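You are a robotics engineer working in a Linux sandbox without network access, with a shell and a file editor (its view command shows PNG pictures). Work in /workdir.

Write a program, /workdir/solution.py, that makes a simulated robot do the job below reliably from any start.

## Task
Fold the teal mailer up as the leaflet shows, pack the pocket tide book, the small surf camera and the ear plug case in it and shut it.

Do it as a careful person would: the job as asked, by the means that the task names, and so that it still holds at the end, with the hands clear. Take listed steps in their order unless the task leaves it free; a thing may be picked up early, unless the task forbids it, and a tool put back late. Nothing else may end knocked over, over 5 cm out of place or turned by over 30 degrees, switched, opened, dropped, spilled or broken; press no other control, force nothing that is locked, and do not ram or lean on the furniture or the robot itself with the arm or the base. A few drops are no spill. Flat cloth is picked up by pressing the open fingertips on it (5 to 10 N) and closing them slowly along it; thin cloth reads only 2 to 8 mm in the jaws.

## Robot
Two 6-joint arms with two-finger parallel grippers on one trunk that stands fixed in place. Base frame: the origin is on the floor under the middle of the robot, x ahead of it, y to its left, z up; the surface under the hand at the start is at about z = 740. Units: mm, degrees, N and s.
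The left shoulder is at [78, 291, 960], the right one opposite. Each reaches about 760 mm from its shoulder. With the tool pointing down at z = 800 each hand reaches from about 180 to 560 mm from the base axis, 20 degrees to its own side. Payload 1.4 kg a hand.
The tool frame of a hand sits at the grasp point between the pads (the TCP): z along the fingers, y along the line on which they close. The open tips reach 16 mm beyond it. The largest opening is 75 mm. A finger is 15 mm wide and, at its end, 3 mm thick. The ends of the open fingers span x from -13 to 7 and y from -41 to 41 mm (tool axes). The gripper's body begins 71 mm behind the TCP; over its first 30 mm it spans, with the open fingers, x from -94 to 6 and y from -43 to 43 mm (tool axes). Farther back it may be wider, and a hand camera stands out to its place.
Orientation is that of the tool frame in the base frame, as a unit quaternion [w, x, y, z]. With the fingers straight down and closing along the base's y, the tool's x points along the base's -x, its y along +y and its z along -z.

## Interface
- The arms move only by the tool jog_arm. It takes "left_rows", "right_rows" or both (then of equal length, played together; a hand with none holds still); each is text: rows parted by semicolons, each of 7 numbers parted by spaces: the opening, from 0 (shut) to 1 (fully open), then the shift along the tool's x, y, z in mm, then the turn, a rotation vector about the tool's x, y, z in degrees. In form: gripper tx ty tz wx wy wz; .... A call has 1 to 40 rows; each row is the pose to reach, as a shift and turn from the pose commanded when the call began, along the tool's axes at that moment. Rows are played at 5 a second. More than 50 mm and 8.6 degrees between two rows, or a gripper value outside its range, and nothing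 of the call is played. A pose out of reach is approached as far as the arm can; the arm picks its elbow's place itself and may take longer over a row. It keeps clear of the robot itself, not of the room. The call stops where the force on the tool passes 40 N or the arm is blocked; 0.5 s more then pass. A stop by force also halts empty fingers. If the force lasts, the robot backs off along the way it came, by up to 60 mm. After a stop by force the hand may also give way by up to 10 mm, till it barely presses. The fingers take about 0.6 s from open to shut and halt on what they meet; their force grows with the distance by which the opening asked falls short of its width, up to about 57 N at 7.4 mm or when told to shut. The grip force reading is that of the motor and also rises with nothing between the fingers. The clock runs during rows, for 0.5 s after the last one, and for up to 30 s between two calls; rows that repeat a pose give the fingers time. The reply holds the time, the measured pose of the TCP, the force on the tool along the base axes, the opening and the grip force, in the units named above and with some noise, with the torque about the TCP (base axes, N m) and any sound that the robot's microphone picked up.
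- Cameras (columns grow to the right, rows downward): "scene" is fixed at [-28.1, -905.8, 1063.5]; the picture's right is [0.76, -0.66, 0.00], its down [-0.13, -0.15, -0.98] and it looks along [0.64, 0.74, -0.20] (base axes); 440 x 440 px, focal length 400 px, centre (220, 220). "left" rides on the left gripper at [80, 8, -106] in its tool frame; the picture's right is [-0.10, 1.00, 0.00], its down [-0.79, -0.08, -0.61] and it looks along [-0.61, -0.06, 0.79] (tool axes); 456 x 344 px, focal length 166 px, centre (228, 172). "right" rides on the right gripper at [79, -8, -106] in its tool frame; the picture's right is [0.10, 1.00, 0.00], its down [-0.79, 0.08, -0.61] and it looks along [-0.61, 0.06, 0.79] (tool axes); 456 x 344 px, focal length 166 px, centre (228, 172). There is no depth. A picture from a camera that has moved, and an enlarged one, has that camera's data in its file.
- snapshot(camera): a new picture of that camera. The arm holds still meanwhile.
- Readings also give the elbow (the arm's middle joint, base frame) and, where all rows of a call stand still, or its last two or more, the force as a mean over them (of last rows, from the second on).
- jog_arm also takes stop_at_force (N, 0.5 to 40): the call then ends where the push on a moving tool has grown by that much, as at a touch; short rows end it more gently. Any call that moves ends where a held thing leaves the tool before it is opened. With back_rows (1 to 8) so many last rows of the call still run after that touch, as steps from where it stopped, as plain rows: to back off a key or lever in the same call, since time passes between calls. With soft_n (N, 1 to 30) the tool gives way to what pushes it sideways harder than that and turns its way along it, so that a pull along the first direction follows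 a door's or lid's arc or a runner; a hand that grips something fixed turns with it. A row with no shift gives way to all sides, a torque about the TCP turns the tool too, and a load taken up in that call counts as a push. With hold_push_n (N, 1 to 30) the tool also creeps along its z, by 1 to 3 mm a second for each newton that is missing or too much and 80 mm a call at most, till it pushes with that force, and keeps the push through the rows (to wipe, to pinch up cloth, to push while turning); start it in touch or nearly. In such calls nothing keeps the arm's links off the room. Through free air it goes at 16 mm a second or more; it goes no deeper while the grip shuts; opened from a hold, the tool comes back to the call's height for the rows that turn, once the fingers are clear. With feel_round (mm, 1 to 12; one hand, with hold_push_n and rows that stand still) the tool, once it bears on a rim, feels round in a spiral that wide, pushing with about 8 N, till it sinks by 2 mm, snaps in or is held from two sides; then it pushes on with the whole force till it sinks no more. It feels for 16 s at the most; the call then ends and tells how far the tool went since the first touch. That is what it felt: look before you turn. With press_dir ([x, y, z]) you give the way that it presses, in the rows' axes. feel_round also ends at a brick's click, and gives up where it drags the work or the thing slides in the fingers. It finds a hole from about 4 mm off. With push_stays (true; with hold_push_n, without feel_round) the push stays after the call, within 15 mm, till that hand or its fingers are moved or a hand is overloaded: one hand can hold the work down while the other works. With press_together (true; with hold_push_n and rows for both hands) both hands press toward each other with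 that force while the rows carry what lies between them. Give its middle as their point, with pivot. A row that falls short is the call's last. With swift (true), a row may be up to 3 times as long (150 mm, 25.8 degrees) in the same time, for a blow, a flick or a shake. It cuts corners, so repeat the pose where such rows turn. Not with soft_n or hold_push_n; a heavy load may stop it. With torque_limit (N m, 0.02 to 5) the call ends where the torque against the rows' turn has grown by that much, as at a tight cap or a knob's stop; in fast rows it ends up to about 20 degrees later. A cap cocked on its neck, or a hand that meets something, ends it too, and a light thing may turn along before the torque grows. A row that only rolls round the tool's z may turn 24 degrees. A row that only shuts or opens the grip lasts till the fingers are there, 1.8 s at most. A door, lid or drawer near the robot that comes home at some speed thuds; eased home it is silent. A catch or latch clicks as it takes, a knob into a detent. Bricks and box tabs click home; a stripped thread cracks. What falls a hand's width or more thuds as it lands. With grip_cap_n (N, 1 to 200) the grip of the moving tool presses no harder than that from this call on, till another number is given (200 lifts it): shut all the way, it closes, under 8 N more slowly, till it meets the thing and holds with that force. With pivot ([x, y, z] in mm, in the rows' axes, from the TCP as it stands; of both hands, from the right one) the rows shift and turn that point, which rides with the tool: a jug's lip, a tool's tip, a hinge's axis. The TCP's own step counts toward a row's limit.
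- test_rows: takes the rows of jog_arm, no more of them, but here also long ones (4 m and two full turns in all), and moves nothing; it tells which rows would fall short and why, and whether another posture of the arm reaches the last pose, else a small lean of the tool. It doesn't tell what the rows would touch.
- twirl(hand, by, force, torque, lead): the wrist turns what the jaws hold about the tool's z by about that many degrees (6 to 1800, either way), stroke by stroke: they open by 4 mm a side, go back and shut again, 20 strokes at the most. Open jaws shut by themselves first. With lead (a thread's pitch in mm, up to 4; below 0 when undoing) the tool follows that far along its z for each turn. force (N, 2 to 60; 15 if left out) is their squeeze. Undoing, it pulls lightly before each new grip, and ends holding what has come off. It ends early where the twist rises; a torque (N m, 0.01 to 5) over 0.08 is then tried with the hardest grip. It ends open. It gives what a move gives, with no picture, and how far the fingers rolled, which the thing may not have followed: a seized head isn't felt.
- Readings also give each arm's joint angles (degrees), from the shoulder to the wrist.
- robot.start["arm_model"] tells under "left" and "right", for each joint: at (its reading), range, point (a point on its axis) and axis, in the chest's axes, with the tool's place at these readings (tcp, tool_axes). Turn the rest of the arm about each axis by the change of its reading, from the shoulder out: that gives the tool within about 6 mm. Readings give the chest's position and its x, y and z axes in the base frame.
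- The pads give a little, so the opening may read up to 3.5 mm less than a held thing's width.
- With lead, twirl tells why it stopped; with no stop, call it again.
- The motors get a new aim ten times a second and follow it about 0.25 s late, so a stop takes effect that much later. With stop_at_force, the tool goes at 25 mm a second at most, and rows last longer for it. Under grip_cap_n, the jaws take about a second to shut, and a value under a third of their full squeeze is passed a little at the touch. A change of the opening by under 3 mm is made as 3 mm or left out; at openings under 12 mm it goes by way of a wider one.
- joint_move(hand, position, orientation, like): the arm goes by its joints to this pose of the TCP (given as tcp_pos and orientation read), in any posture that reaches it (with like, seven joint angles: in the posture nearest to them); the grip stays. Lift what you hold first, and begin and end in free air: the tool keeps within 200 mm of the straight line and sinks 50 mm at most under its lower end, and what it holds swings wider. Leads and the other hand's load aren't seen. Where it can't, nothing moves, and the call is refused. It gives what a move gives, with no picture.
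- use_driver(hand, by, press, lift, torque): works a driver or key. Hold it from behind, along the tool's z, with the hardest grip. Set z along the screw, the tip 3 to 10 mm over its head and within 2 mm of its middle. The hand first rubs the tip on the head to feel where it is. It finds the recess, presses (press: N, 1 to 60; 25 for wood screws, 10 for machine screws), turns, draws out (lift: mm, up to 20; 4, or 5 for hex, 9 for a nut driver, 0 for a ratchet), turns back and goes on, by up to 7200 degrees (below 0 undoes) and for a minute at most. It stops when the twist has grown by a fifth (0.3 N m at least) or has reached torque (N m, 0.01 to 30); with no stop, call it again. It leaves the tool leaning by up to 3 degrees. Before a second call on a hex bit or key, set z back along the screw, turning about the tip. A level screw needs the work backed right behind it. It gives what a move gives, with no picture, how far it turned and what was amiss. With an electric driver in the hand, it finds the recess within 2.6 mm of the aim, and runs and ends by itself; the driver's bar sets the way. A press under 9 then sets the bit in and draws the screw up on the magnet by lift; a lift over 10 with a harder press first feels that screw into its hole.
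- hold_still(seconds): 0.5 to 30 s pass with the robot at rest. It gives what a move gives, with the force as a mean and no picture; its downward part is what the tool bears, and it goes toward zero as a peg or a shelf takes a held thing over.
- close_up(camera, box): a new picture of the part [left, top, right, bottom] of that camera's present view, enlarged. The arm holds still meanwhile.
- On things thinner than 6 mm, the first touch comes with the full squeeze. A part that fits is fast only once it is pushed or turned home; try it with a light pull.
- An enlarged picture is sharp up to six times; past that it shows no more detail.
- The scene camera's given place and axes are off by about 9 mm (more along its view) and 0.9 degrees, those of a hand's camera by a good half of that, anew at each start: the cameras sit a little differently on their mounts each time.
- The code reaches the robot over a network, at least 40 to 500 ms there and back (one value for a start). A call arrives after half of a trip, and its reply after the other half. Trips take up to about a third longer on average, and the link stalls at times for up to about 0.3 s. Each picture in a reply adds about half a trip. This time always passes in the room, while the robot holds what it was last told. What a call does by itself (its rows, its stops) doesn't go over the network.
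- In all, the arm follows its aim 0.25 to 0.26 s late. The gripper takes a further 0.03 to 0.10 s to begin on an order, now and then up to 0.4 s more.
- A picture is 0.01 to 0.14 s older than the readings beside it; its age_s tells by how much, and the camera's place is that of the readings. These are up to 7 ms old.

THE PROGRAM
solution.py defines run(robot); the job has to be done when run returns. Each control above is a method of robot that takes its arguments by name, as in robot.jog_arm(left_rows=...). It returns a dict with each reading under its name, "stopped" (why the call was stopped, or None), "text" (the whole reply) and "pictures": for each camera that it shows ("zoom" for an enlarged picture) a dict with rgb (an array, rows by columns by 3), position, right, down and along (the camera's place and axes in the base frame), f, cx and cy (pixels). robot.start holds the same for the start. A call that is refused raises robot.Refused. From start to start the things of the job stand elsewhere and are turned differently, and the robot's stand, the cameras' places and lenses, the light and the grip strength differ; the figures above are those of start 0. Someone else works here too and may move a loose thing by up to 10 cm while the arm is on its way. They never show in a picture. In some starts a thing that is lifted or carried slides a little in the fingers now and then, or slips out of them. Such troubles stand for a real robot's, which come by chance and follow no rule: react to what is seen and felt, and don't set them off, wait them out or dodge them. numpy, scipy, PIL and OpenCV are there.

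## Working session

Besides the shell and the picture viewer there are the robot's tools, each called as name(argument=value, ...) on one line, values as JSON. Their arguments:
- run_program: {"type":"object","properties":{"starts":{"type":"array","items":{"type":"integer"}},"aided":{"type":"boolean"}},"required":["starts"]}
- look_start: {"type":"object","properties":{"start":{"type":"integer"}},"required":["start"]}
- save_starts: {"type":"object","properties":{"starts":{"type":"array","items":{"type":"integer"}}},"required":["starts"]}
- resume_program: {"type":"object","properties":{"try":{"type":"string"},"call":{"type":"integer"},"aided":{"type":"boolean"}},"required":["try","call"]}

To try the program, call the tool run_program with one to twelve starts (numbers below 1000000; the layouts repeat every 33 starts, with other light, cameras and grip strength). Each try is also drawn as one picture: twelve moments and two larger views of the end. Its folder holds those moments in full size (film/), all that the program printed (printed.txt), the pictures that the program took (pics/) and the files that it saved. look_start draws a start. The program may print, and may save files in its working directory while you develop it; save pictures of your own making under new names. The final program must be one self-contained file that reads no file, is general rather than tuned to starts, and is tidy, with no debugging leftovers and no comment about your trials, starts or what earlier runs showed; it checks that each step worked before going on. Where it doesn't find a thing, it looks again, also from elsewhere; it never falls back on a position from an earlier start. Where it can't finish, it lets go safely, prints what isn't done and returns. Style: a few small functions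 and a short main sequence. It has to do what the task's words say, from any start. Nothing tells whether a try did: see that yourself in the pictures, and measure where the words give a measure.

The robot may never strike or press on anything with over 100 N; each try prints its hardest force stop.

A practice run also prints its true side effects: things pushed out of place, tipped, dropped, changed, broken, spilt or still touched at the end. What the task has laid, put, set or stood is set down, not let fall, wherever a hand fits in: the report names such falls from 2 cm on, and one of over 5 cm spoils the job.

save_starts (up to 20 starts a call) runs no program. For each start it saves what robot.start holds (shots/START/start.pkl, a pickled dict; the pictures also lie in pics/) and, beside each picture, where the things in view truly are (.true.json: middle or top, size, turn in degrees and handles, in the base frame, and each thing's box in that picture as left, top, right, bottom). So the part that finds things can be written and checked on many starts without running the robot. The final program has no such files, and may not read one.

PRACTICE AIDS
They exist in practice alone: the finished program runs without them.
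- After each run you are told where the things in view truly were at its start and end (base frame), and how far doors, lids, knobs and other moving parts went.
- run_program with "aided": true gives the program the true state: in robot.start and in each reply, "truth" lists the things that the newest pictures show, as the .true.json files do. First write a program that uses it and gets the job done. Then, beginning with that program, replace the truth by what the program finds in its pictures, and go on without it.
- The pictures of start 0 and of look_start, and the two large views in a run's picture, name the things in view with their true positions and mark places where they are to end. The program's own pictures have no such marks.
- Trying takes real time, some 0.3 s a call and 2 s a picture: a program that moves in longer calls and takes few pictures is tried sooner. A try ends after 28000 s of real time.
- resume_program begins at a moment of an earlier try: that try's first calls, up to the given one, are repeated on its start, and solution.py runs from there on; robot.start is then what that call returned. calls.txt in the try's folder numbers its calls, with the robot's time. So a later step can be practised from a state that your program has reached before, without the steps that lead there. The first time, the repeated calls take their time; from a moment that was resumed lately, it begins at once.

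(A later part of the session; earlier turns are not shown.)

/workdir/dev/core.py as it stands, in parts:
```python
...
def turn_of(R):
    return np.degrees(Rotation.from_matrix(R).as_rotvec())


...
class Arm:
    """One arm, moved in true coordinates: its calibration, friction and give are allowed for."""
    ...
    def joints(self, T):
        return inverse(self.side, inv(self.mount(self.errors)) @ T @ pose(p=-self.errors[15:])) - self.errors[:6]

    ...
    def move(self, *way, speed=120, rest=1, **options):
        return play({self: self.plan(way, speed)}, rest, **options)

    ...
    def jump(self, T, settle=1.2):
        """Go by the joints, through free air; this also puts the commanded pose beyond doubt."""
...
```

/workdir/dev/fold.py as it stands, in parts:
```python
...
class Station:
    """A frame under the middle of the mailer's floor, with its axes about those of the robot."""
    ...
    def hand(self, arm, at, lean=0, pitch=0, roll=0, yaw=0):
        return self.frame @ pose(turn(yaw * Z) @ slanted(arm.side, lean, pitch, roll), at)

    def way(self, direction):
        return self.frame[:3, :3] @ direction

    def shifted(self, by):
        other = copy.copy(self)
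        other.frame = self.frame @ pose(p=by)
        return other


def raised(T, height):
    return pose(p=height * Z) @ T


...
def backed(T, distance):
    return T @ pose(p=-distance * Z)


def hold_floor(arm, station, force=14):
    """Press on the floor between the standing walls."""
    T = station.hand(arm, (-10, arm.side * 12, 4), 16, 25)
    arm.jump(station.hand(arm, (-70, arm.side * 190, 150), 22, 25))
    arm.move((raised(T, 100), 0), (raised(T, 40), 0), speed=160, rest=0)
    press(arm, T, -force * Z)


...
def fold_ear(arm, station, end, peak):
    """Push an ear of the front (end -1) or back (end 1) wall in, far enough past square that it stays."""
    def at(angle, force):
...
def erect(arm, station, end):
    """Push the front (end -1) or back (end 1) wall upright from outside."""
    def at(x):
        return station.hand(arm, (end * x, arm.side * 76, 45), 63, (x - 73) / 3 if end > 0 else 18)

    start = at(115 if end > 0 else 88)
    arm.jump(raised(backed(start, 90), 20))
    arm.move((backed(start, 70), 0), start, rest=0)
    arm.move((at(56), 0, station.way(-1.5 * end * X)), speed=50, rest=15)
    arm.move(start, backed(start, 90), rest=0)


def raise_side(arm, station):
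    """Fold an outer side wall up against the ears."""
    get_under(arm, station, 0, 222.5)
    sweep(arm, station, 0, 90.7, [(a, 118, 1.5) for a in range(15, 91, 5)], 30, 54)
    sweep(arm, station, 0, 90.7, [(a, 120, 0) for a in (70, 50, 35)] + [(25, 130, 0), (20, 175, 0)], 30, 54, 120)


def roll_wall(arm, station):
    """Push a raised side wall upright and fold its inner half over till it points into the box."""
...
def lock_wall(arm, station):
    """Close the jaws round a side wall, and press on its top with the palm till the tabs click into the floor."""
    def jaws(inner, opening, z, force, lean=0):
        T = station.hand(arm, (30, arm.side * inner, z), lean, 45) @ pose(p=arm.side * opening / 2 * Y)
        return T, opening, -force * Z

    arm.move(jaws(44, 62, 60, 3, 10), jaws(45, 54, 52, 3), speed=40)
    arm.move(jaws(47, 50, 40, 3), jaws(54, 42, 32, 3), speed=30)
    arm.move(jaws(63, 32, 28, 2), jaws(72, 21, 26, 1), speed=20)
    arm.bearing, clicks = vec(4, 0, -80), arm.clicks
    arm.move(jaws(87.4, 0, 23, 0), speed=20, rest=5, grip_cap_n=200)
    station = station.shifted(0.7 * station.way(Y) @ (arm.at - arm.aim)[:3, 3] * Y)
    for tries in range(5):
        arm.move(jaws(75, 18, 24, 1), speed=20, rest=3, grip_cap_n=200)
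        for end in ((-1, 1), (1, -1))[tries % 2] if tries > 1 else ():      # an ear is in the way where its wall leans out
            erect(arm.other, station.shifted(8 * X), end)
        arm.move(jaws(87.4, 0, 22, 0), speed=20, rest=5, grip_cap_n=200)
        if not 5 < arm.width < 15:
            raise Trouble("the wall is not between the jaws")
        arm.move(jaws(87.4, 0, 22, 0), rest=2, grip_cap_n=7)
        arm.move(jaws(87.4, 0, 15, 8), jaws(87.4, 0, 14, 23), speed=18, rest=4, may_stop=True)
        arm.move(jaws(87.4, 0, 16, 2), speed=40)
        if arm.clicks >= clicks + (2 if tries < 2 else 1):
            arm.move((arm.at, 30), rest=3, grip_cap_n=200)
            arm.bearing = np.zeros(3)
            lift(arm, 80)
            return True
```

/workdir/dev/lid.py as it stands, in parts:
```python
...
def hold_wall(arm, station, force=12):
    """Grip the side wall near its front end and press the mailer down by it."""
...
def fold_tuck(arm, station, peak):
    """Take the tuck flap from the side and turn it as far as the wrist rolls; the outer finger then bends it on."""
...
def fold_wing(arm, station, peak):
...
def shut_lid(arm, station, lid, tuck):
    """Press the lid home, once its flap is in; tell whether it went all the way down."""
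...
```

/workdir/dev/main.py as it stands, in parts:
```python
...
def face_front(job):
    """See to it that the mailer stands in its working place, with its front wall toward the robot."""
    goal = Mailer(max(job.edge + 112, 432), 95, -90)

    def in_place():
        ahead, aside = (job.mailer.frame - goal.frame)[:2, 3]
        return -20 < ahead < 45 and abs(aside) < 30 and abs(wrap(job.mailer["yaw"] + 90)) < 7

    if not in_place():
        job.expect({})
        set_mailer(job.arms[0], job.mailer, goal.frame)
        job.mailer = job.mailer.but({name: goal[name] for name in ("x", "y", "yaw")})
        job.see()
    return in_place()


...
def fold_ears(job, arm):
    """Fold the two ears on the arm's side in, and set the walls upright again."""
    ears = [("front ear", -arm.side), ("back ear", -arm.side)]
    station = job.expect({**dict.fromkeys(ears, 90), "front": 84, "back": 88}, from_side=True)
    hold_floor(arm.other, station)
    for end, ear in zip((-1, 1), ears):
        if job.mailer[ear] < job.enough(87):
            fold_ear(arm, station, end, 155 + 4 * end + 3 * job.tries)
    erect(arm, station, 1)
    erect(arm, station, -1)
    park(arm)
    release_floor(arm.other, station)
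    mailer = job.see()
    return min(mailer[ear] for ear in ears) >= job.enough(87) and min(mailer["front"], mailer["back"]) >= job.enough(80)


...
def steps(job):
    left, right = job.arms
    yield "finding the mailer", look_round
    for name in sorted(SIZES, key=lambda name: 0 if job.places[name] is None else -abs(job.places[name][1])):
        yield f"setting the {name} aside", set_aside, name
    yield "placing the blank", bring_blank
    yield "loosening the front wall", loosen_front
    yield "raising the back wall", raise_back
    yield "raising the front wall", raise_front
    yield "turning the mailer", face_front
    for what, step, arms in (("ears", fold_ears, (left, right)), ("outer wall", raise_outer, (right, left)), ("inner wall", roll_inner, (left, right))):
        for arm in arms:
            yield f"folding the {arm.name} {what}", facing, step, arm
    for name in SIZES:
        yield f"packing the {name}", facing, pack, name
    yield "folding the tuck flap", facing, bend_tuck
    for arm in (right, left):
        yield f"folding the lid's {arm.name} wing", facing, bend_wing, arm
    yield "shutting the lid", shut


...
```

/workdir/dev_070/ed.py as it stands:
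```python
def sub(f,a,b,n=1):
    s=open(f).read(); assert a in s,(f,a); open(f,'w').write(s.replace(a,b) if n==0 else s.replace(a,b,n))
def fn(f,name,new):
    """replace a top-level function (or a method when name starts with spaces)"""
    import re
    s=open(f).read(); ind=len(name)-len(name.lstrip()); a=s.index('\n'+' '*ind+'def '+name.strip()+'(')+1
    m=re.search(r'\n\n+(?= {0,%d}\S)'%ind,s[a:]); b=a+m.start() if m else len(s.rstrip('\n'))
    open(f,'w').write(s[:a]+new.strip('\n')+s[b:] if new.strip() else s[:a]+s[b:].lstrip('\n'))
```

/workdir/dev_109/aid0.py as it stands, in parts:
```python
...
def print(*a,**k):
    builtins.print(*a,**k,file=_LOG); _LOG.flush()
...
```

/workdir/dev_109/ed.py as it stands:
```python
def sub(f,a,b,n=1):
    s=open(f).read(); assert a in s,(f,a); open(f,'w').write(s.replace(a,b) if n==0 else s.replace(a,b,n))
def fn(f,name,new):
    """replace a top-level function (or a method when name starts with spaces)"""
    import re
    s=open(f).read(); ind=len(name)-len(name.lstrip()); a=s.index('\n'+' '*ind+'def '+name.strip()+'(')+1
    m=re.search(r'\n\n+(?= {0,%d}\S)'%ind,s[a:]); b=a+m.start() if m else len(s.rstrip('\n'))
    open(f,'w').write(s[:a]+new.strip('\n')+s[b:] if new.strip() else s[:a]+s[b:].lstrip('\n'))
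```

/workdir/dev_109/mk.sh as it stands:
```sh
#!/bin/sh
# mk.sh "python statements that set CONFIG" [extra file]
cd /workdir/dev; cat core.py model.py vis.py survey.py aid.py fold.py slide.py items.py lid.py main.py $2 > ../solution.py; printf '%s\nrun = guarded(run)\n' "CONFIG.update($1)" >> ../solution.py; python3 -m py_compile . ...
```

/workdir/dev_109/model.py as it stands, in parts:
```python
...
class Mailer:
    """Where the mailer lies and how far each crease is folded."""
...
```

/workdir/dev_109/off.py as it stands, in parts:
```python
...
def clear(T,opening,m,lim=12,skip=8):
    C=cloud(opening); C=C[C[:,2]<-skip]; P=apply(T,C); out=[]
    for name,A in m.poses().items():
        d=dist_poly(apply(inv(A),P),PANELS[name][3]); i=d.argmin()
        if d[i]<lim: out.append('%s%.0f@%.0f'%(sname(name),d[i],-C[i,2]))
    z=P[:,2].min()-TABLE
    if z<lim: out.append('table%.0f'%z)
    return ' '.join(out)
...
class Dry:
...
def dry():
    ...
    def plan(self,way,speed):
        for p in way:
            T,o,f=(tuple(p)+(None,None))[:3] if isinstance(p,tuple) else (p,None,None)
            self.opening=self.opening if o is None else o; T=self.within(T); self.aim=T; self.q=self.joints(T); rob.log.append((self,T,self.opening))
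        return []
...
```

```bash
cd /workdir/dev; python3 - <<'E'
from ed import *
sub('fold.py','''        return station.hand(arm, (end * x, arm.side * 76, 45), 63, (x - 73) / 3 if end > 0 else 18)

    start = at(115 if end > 0 else 88)''','''        if end > 0:     # low and flat, to pass under the lid's wing
            return station.hand(arm, (x, arm.side * 78, 32), 69, (x - 58) * 0.43)
        return station.hand(arm, (-x, arm.side * 76, 45), 63, 18)

    start = at(95 if end > 0 else 88)''')
sub('fold.py','station.way(-1.5 * end * X)), speed=50, rest=15)','station.way((-2 if end > 0 else 1.5) * X)), speed=50, rest=15)')
E
python3 t29.py; for r in 109 111; do for d in ../runs/${r}_*; do echo -n "$(basename $d): "; awk '/^.stage/{s=$2} /^ see/&&(s==8||s==10||s==14||s==17){printf "%s[%s %s] ", s, $2, $3}' $d/log.txt; echo; done; done
```

```text
overview wrist 202 (L2) hull 207 [ 290. -310.  920.]
break wrist 71 (L1) hull 110 [410.  18. 744.]
back wrist 88 (L1) hull 127 [410.  65. 744.]
front wrist 37 (L6) hull 72 [440. -63. 752.]
ear- wrist 82 (L6) hull 123 [383. -25. 762.]
ear+ wrist 7 (L6) hull 31 [521. -67. 788.]
erect+ wrist 0 (L1) hull 36 [493.  15. 772.]
erect+8 wrist -11 (L1) hull 23 [509.  15. 772.]
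erect- wrist 145 (L6) hull 178 [381.  17. 785.]
side wrist 32 (L2) hull 67 [ 437. -153.  813.]
roll wrist 40 (L2) hull 66 [ 442. -162.  794.]
tuck wrist 86 (L1) hull 104 [477.  38. 864.]
wing wrist 19 (L6) hull 58 [531. -74. 879.]
view wrist 159 (L2) hull 152 [ 445. -100.  870.]
shut wrist 75 (L6) hull 115 [425. -46. 858.]
cal wrist 129 (L6) hull 122 [490. -60. 870.]
cal wrist 76 (L2) hull 110 [ 420. -130.  840.]
cal wrist 218 (L5) hull 173 [470. -80. 880.]
452 97 [  7.  33.  86.  35.  20. -62.] [  9.  32.  91.  21.  18. -53.] [ 20.  43. 101. -57.  22.   2.] [  25.   52.  121.  -82.   26. -107.]
452 78 [  5.  34.  84.  43.  19. -69.] [  7.  32.  89.  29.  17. -60.] [ 18.  42. 103. -58.  20.   3.] [  21.   51.  122.  -80.   21. -108.]
470 80 [  5.  38.  77.  45.  19. -69.] [  6.  36.  83.  32.  17. -60.] [ 17.  45.  97. -55.  19.   3.] [  21.   53.  118.  -80.   22. -107.]
440 120 [ 10.  29.  93.  24.  21. -54.] [ 12.  29.  97.  11.  20. -45.] [ 23.  43. 102. -57.  25.   2.] [  28.   52.  121.  -82.   29. -106.]
109_start13: 8[(430 94] 10[(434 94] 14[(444 89] 17[(452 87] 
109_start23: 8[(431 91] 10[(434 90] 14[(446 81] 17[(450 82] 
109_start24: 8[(430 92] 10[(435 92] 14[(442 91] 17[(448 93] 
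109_start25: 8[(429 94] 10[(437 92] 14[(452 87] 17[(459 87] 
109_start26: 8[(435 96] 10[(439 95] 14[(445 100] 17[(450 100] 
109_start27: 8[(427 94] 10[(432 91] 14[(441 83] 17[(444 83] 
109_start28: 8[(425 94] 10[(430 93] 14[(438 93] 17[(444 91] 
109_start8: 8[(436 88] 10[(439 88] 14[(448 89] 17[(452 88] 
111_start29: 8[(430 88] 10[(436 87] 14[(451 84] 17[(453 84] 
111_start30: 8[(432 97] 10[(438 94] 
111_start31: 8[(430 95] 10[(433 93] 14[(441 98] 17[(448 98] 
111_start32: 8[(429 92] 10[(433 92] 14[(443 95] 17[(449 95] 
111_start66: 8[(433 92] 10[(438 89] 14[(451 89] 17[(459 90] 
111_start67: 8[(427 97] 10[(431 96] 14[(442 100] 17[(449 101] 17[(269 -0] 
111_start69: 8[(430 91] 10[(439 89] 14[(452 91] 17[(457 91] 
111_start71: 8[(430 94] 10[(435 93] 10[(436 92] 10[(438 90] 10[(439 90] 14[(447 96] 17[(451 96] 
```

```bash
cd /workdir/dev; cat > t33.py <<'E'
from off import *
rob,(l,r)=dry(); Arm.jump=lambda self,T,s=0: Arm.plan(self,[T],0); Arm.wait=lambda *a:None; Arm.follow=lambda self,*w,**k: Arm.plan(self,w,0)
W=Arm.within; tilt=[]
def within(self,T):
    U=W(self,T); tilt.append(np.linalg.norm(turn_of(T[:3,:3].T@U[:3,:3]))); return U
Arm.within=within
def t(name,f):
    out=[]
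    for x,y in ((432,92),(432,112),(470,92),(470,112)):
        rob.log.clear(); tilt.clear()
        try: f(Station(Mailer(x,y,-90)))
        except Exception as e: out.append('ERR '+str(e)[:20]); continue
        Q=np.array([a.joints(T) for a,T,_ in rob.log]); out.append('tilt%2.0f j5 %3.0f el %3.0f'%(max(tilt),Q[:,4].min(),Q[:,2].min()))
    print('%-9s'%name,*out,sep=' | ')
for a in (l,r):
    n=a.name[0]
    t(n+' hold',lambda S:hold_floor(a,S)); t(n+' ear-',lambda S:fold_ear(a,S,-1,151)); t(n+' ear+',lambda S:fold_ear(a,S,1,159)); t(n+' erect+',lambda S:erect(a,S,1)); t(n+' erect-',lambda S:erect(a,S,-1))
    t(n+' side',lambda S:raise_side(a,S)); t(n+' roll',lambda S:roll_wall(a,S)); t(n+' wall',lambda S:hold_wall(a,S)); t(n+' wing',lambda S:fold_wing(a,S,156))
t('tuck',lambda S:fold_tuck(r,S,138)); t('shut',lambda S:shut_lid(r,S,0,75))
E
python3 t33.py; cat items.py
```

```text
l hold    | tilt 0 j5  66 el 115 | tilt 0 j5  64 el 117 | tilt 0 j5  66 el 106 | tilt 0 j5  65 el 107
l ear-    | tilt 0 j5  30 el 100 | tilt 0 j5  29 el  97 | tilt 0 j5  30 el  89 | tilt 0 j5  29 el  85
l ear+    | tilt 0 j5  29 el  71 | tilt 0 j5  29 el  66 | tilt 0 j5  29 el  53 | tilt 0 j5  29 el  46
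l erect+  | tilt 0 j5  20 el  57 | tilt 0 j5  20 el  51 | tilt 2 j5  20 el  39 | tilt 4 j5  20 el  42
l erect-  | tilt 4 j5  26 el 131 | tilt 4 j5  27 el 126 | tilt 0 j5  26 el 125 | tilt 0 j5  26 el 121
l side    | tilt 2 j5  36 el  64 | tilt 4 j5  36 el  62 | tilt 6 j5  36 el  54 | tilt 8 j5  36 el  49
l roll    | tilt 0 j5  38 el  80 | tilt 0 j5  38 el  75 | tilt 0 j5  38 el  66 | tilt 0 j5  38 el  60
l wall    | tilt 0 j5 112 el 149 | tilt 0 j5 109 el 151 | tilt 0 j5 109 el 141 | tilt 0 j5 107 el 143
l wing    | tilt 6 j5  28 el  51 | tilt 8 j5  28 el  45 | tilt10 j5  27 el  38 | tilt12 j5  27 el  41
r hold    | tilt 0 j5  83 el  82 | tilt 0 j5  85 el  76 | tilt 0 j5  82 el  71 | tilt 0 j5  83 el  64
r ear-    | tilt 0 j5  31 el 116 | tilt 0 j5  32 el 116 | tilt 0 j5  31 el 105 | tilt 0 j5  32 el 104
r ear+    | tilt 0 j5  36 el  87 | tilt 0 j5  38 el  85 | tilt 0 j5  36 el  71 | tilt 0 j5  37 el  70
r erect+  | tilt 0 j5  26 el  77 | tilt 0 j5  27 el  76 | tilt 0 j5  25 el  58 | tilt 0 j5  27 el  57
r erect-  | tilt 4 j5  42 el 133 | tilt 4 j5  45 el 131 | tilt 0 j5  42 el 124 | tilt 0 j5  45 el 122
r side    | tilt 0 j5  36 el  75 | tilt 0 j5  36 el  73 | tilt 0 j5  36 el  57 | tilt 0 j5  36 el  54
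r roll    | tilt 0 j5  40 el 108 | tilt 0 j5  41 el 110 | tilt 0 j5  41 el  96 | tilt 0 j5  41 el  98
r wall    | tilt 0 j5 130 el 115 | tilt 0 j5 131 el 110 | tilt 0 j5 127 el 109 | tilt 0 j5 128 el 104
r wing    | tilt 0 j5  30 el  70 | tilt 0 j5  30 el  72 | tilt 0 j5  29 el  49 | tilt 0 j5  30 el  51
tuck      | tilt 2 j5  17 el  86 | tilt 2 j5  18 el  89 | tilt 0 j5  17 el  71 | tilt 0 j5  18 el  74
shut      | tilt 0 j5  25 el  54 | tilt 0 j5  27 el  57 | tilt 4 j5  25 el  41 | tilt 4 j5  26 el  43
# ---------------------------------------------------------------- the things to pack

SIZES = {"book": (80, 52, 16), "case": (46, 46, 18), "camera": (55, 37, 21)}
# width in the jaws, the hand's pitch and lean, and where it goes down in the mailer and is slid to
PACKING = {"book": (52, 32, 10, (2, -34), (5, -40)),
           "case": (46, 42, 0, (16, 30), (30, 30)),
           "camera": (58, 19, -5, (-24, 28), (-18.5, 28))}


def has_colour(name, rgb, wood):
    """Which pixels have a thing's colour, judged beside that of the table."""
    red, green, blue = np.moveaxis(np.nan_to_num(rgb / wood, nan=1), -1, 0)
    if name == "book":
        return (green < 0.62 * red) & (red > 0.25)
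    if name == "case":
        return (blue < 0.55 * green) & (green > 0.7 * red) & (red > 0.3)
    return (red < 0.43) & (green < 0.54) & (green < 1.7 * red + 0.02)


def spot(name, views, edge, wood, barred=()):
    """Roughly where a thing lies, outside of the barred circles (x, y, radius), or None."""
    step = 3
    colour = table_map(views, lambda rgb: has_colour(name, rgb, wood) * 1.0, TABLE + 12, step)
    bare = table_map(views, lambda rgb: (is_wood(rgb, wood) | (tealness(rgb) > 0.1)) * 1.0, TABLE, step)
    radius = np.hypot(*np.mgrid[-24:25, -24:25]) * step
    disc, ring = [cv2.filter2D(layer, -1, (mask / mask.sum()).astype(np.float32))
                  for layer, mask in ((colour, radius < 22), (bare, (radius > 52) & (radius < 70)))]
    x, y = np.meshgrid(100 + step * np.arange(len(disc)), step * np.arange(disc.shape[1]) - 700, indexing="ij")
    score = disc * np.clip((ring - 0.45) / 0.2, 0, 1) * (x > edge) * (y > -620) * np.interp(np.hypot(x - 60, np.abs(y) - 300), (600, 720, 721), (1, 0.2, 0))
    for circle in barred:
        score *= np.hypot(x - circle[0], y - circle[1]) > circle[2]
    note('  spot', name, '%.2f' % score.max())
    return vec(x.flat[score.argmax()], y.flat[score.argmax()]) if score.max() > 0.1 else None


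def locate(name, view, near, wood, floor=TABLE):
    """A thing's place (x, y, yaw) by the outline of its colour near a point, or None."""
    length, width, height = SIZES[name]
    mask = cv2.morphologyEx(has_colour(name, view.rgb, wood).astype(np.uint8), cv2.MORPH_OPEN, np.ones((2, 2)))
    count, labels, stats, middles = cv2.connectedComponentsWithStats(cv2.morphologyEx(mask, cv2.MORPH_CLOSE, np.ones((9, 9))))
    fits = []
    for index in np.argsort(-stats[1:, 4])[:4] + 1:
        middle = view.on_plane(middles[index], floor + height)
        if np.linalg.norm(middle[:2] - near[:2]) > 130:
            continue
        around = np.radians(np.arange(0, 360, 12))
        ways = np.c_[np.cos(around), np.sin(around)]
        shape = ways * 23 if name == "case" else vec(*box(-length / 2, length / 2, -width / 2, width / 2))
        corners = [(*corner, z) for corner in shape for z in (floor - TABLE, floor - TABLE + height)]
        found = (np.argwhere(labels == index)[:, ::-1] @ ways.T).max(0) + 0.5
        scale = np.linalg.norm(view.at[:3, 3] - middle) / view.f
        for yaw in (0, 45, 90, 135):
            fit = least_squares(lambda place: ((view.pixels(apply(on_table(*place), corners)) @ ways.T).max(0) - found) * scale,
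                                (*middle[:2], yaw), loss="soft_l1", max_nfev=25)
            fits.append((np.abs(fit.fun).mean(), *fit.x))
    note("  located", name, vec(*min(fits)) if fits else None)
    return vec(*min(fits)[1:]) if fits and min(fits)[0] < 3.2 else None


def gripping(arm, point, yaw, pitch, lean=0):
    """The pose with the pads' middle a little above a point."""
    return pose(turn(yaw * Z) @ slanted(arm.side, lean, pitch), point + 9 * Z) @ pose(p=(1, 0, 5))


def grasp(arm, name, place, packing=False):
    """A pose from which the jaws close on a thing, and the thing's width in them; for packing, as it must be held then."""
    x, y, yaw = place
    away = np.degrees(np.arctan2(y - 300 * arm.side, x - 60))
    holds = {"book": [(yaw + by, 52) for by in (0, 180)], "case": [(away + by, 46) for by in (0, 45, -45, 90, -90)],
             "camera": [(yaw + by, 58 if by % 180 else 40) for by in ((90, 270) if packing else (0, 90, 180, 270))]}[name]
    holds.sort(key=lambda hold: abs(wrap(hold[0] - away)))
    for skew, lean in [(0, 0)] + ([] if packing else [(skew, lean) for skew in (0, 12, -12, 24, -24) for lean in (0, 8, -8)]):
        for pitch in [PACKING[name][1]] if packing else (0, 10, -10, 20, -20, 30, 38, 45):
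            for yaw, width in holds:
                T = gripping(arm, vec(x, y, TABLE + abs(lean) / 3), yaw + skew, pitch, lean)
                if arm.reaches(T) and arm.reaches(raised(T, 35)):
                    return T, width
    return None, 0


def hover(arm, place):
    """Look down on a place from nearby."""
    away = np.degrees(np.arctan2(place[1] - 300 * arm.side, place[0] - 60))
    arm.jump(backed(arm.within(gripping(arm, vec(*place[:2], TABLE + 30), away, 0)), 60))
    return look(arm, (114, 20, 342, 192))


def take(arm, name, T, width):
    arm.jump(raised(backed(T, 40), 30), 0.5)
    arm.move((raised(backed(T, 10), 14), 75), speed=80, rest=0)
    arm.move(T, speed=18, rest=2)
    clear = raised(T, max(arm.at[2, 3] - T[2, 3], 0) + 2)      # of the table, should the fingers have met it
    arm.move(clear, speed=18)
    arm.move(*[(clear, opening) for opening in np.arange(67, width - 12, -8)], (clear, 0), rest=3)
    if abs(arm.width - width) > 7:
        raise Trouble(f"the {name} was not between the jaws")
    arm.taken_at = T
    arm.move(raised(T, 16), speed=40, rest=0)


def set_down(arm, T):
    arm.move(raised(T, 5), speed=60, rest=0)
    arm.move(T, speed=18)
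    arm.taken_at = None
    arm.move((T, 75), rest=3)
    lift(arm)


def put_back(arm):
    arm.move(raised(arm.at, TABLE + 100 - arm.at[2, 3]), raised(arm.taken_at, 80), speed=80)
    set_down(arm, arm.taken_at)


def lies_in(name, arm, station, wood):
    """Look down into the mailer; tell whether a thing's colour shows there."""
    length, width, height = SIZES[name]
    arm.jump(station.hand(arm, (-60, arm.side * 20, 215), 0, 10, 60), 0.5)
    arm.move((station.hand(arm, (-10, -arm.side * 22, 150), 0, 8, 90), 0), rest=5)
    view = look(arm, UPPER)
    arm.move(station.hand(arm, (-70, arm.side * 20, 215), 0, 10, 60), rest=0)
    park(arm)
    inside = np.stack(np.meshgrid(range(-44, 47, 2), range(-76, 77, 2), [BOARD + height]), -1)[:, :, 0]
    rgb = view.colours(view.pixels(apply(station.frame, inside)))
    mask = has_colour(name, rgb, wood) & (rgb[..., 1] < 1.2 * rgb[..., 0]) & (rgb[..., 0] > 8)
    share = 4 * cv2.morphologyEx(mask.astype(np.uint8), cv2.MORPH_OPEN, np.ones((3, 3))).sum() / (length * width)
    note('  share', name, '%.2f' % share, 'v%d' % view.n)
    return share > 0.25


def stow(arm, station, name):
    """Carry the held thing into the mailer and set it down at its place."""
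    width, pitch, lean, first, last = PACKING[name]

    def at(place, z):
        return station.frame @ gripping(arm, vec(*place, BOARD + z + width / 2 * np.sin(np.radians(abs(lean)))), 0, pitch, arm.side * lean)

    arm.move(raised(arm.aim, 22), speed=60, rest=0)
    arm.move(at((-40, arm.side * 190), 30), at((-30, arm.side * 170), 80), at(first, 80), speed=150)
    arm.move(at(first, 8), speed=60, rest=0)
    arm.move(at(last, 6), at(last, 0), speed=18)
    arm.taken_at = None
    arm.move((at(last, 0), width + 8), rest=3)
    arm.move(at(last, 30), speed=50, rest=0)
    arm.move(at(first, 85), at((-50, arm.side * 170), 110), speed=150, rest=0)
```

```bash
cd /workdir/dev; python3 - <<'E'
from ed import *
fn('fold.py','erect','''def erect(arm, station, end, low=False):
    """Push the front (end -1) or back (end 1) wall upright from outside; low, the hand passes under the lid's wing."""
    def at(x):
        if low:
            return station.hand(arm, (x, arm.side * 78, 32), 69, (x - 58) * 0.43)
        return station.hand(arm, (end * x, arm.side * 76, 45), 63, 18 * (end < 0))

    start = at(92 + 4 * end)
    arm.jump(raised(backed(start, 90), 20))
    arm.move((backed(start, 70), 0), start, rest=0)
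    arm.move((at(56), 0, station.way((2 if low else 1.5) * -end * X)), speed=50, rest=15)
    arm.move(start, backed(start, 90), rest=0)
''')
sub('main.py','    erect(arm, station, 1)\n    erect(arm, station, -1)','    erect(arm, station, 1, low=True)\n    erect(arm, station, -1)')
sub('main.py','''    hold_floor(arm.other, station)
    if job.mailer[outer] < 20:
        raise_side(arm, station)
    else:
        erect(arm, station.shifted(2 * X), 1)
''','''    is_up = job.mailer[outer] >= 20
    arm = job.arms[0] if is_up else arm
    hold_floor(arm.other, station)
    if is_up:
        erect(arm, station.shifted(2 * X), 1)
    else:
        raise_side(arm, station)
''')
sub('main.py','("outer wall", raise_outer, (right, left)), ("inner wall", roll_inner, (left, right))','("outer wall", raise_outer, (left, right)), ("inner wall", roll_inner, (right, left))')
sub('main.py','432), 95, -90)','432), 104, -90)')
sub('fold.py','if tries > 1 else ():','if tries > 1 and arm.side < 0 else ():')
E
grep -n "outer wall\|104" main.py; ./mk.sh ""
```

```text
175:    goal = Mailer(max(job.edge + 112, 432), 104, -90)
298:    for what, step, arms in (("ears", fold_ears, (left, right)), ("outer wall", raise_outer, (left, right)), ("inner wall", roll_inner, (right, left))):
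```

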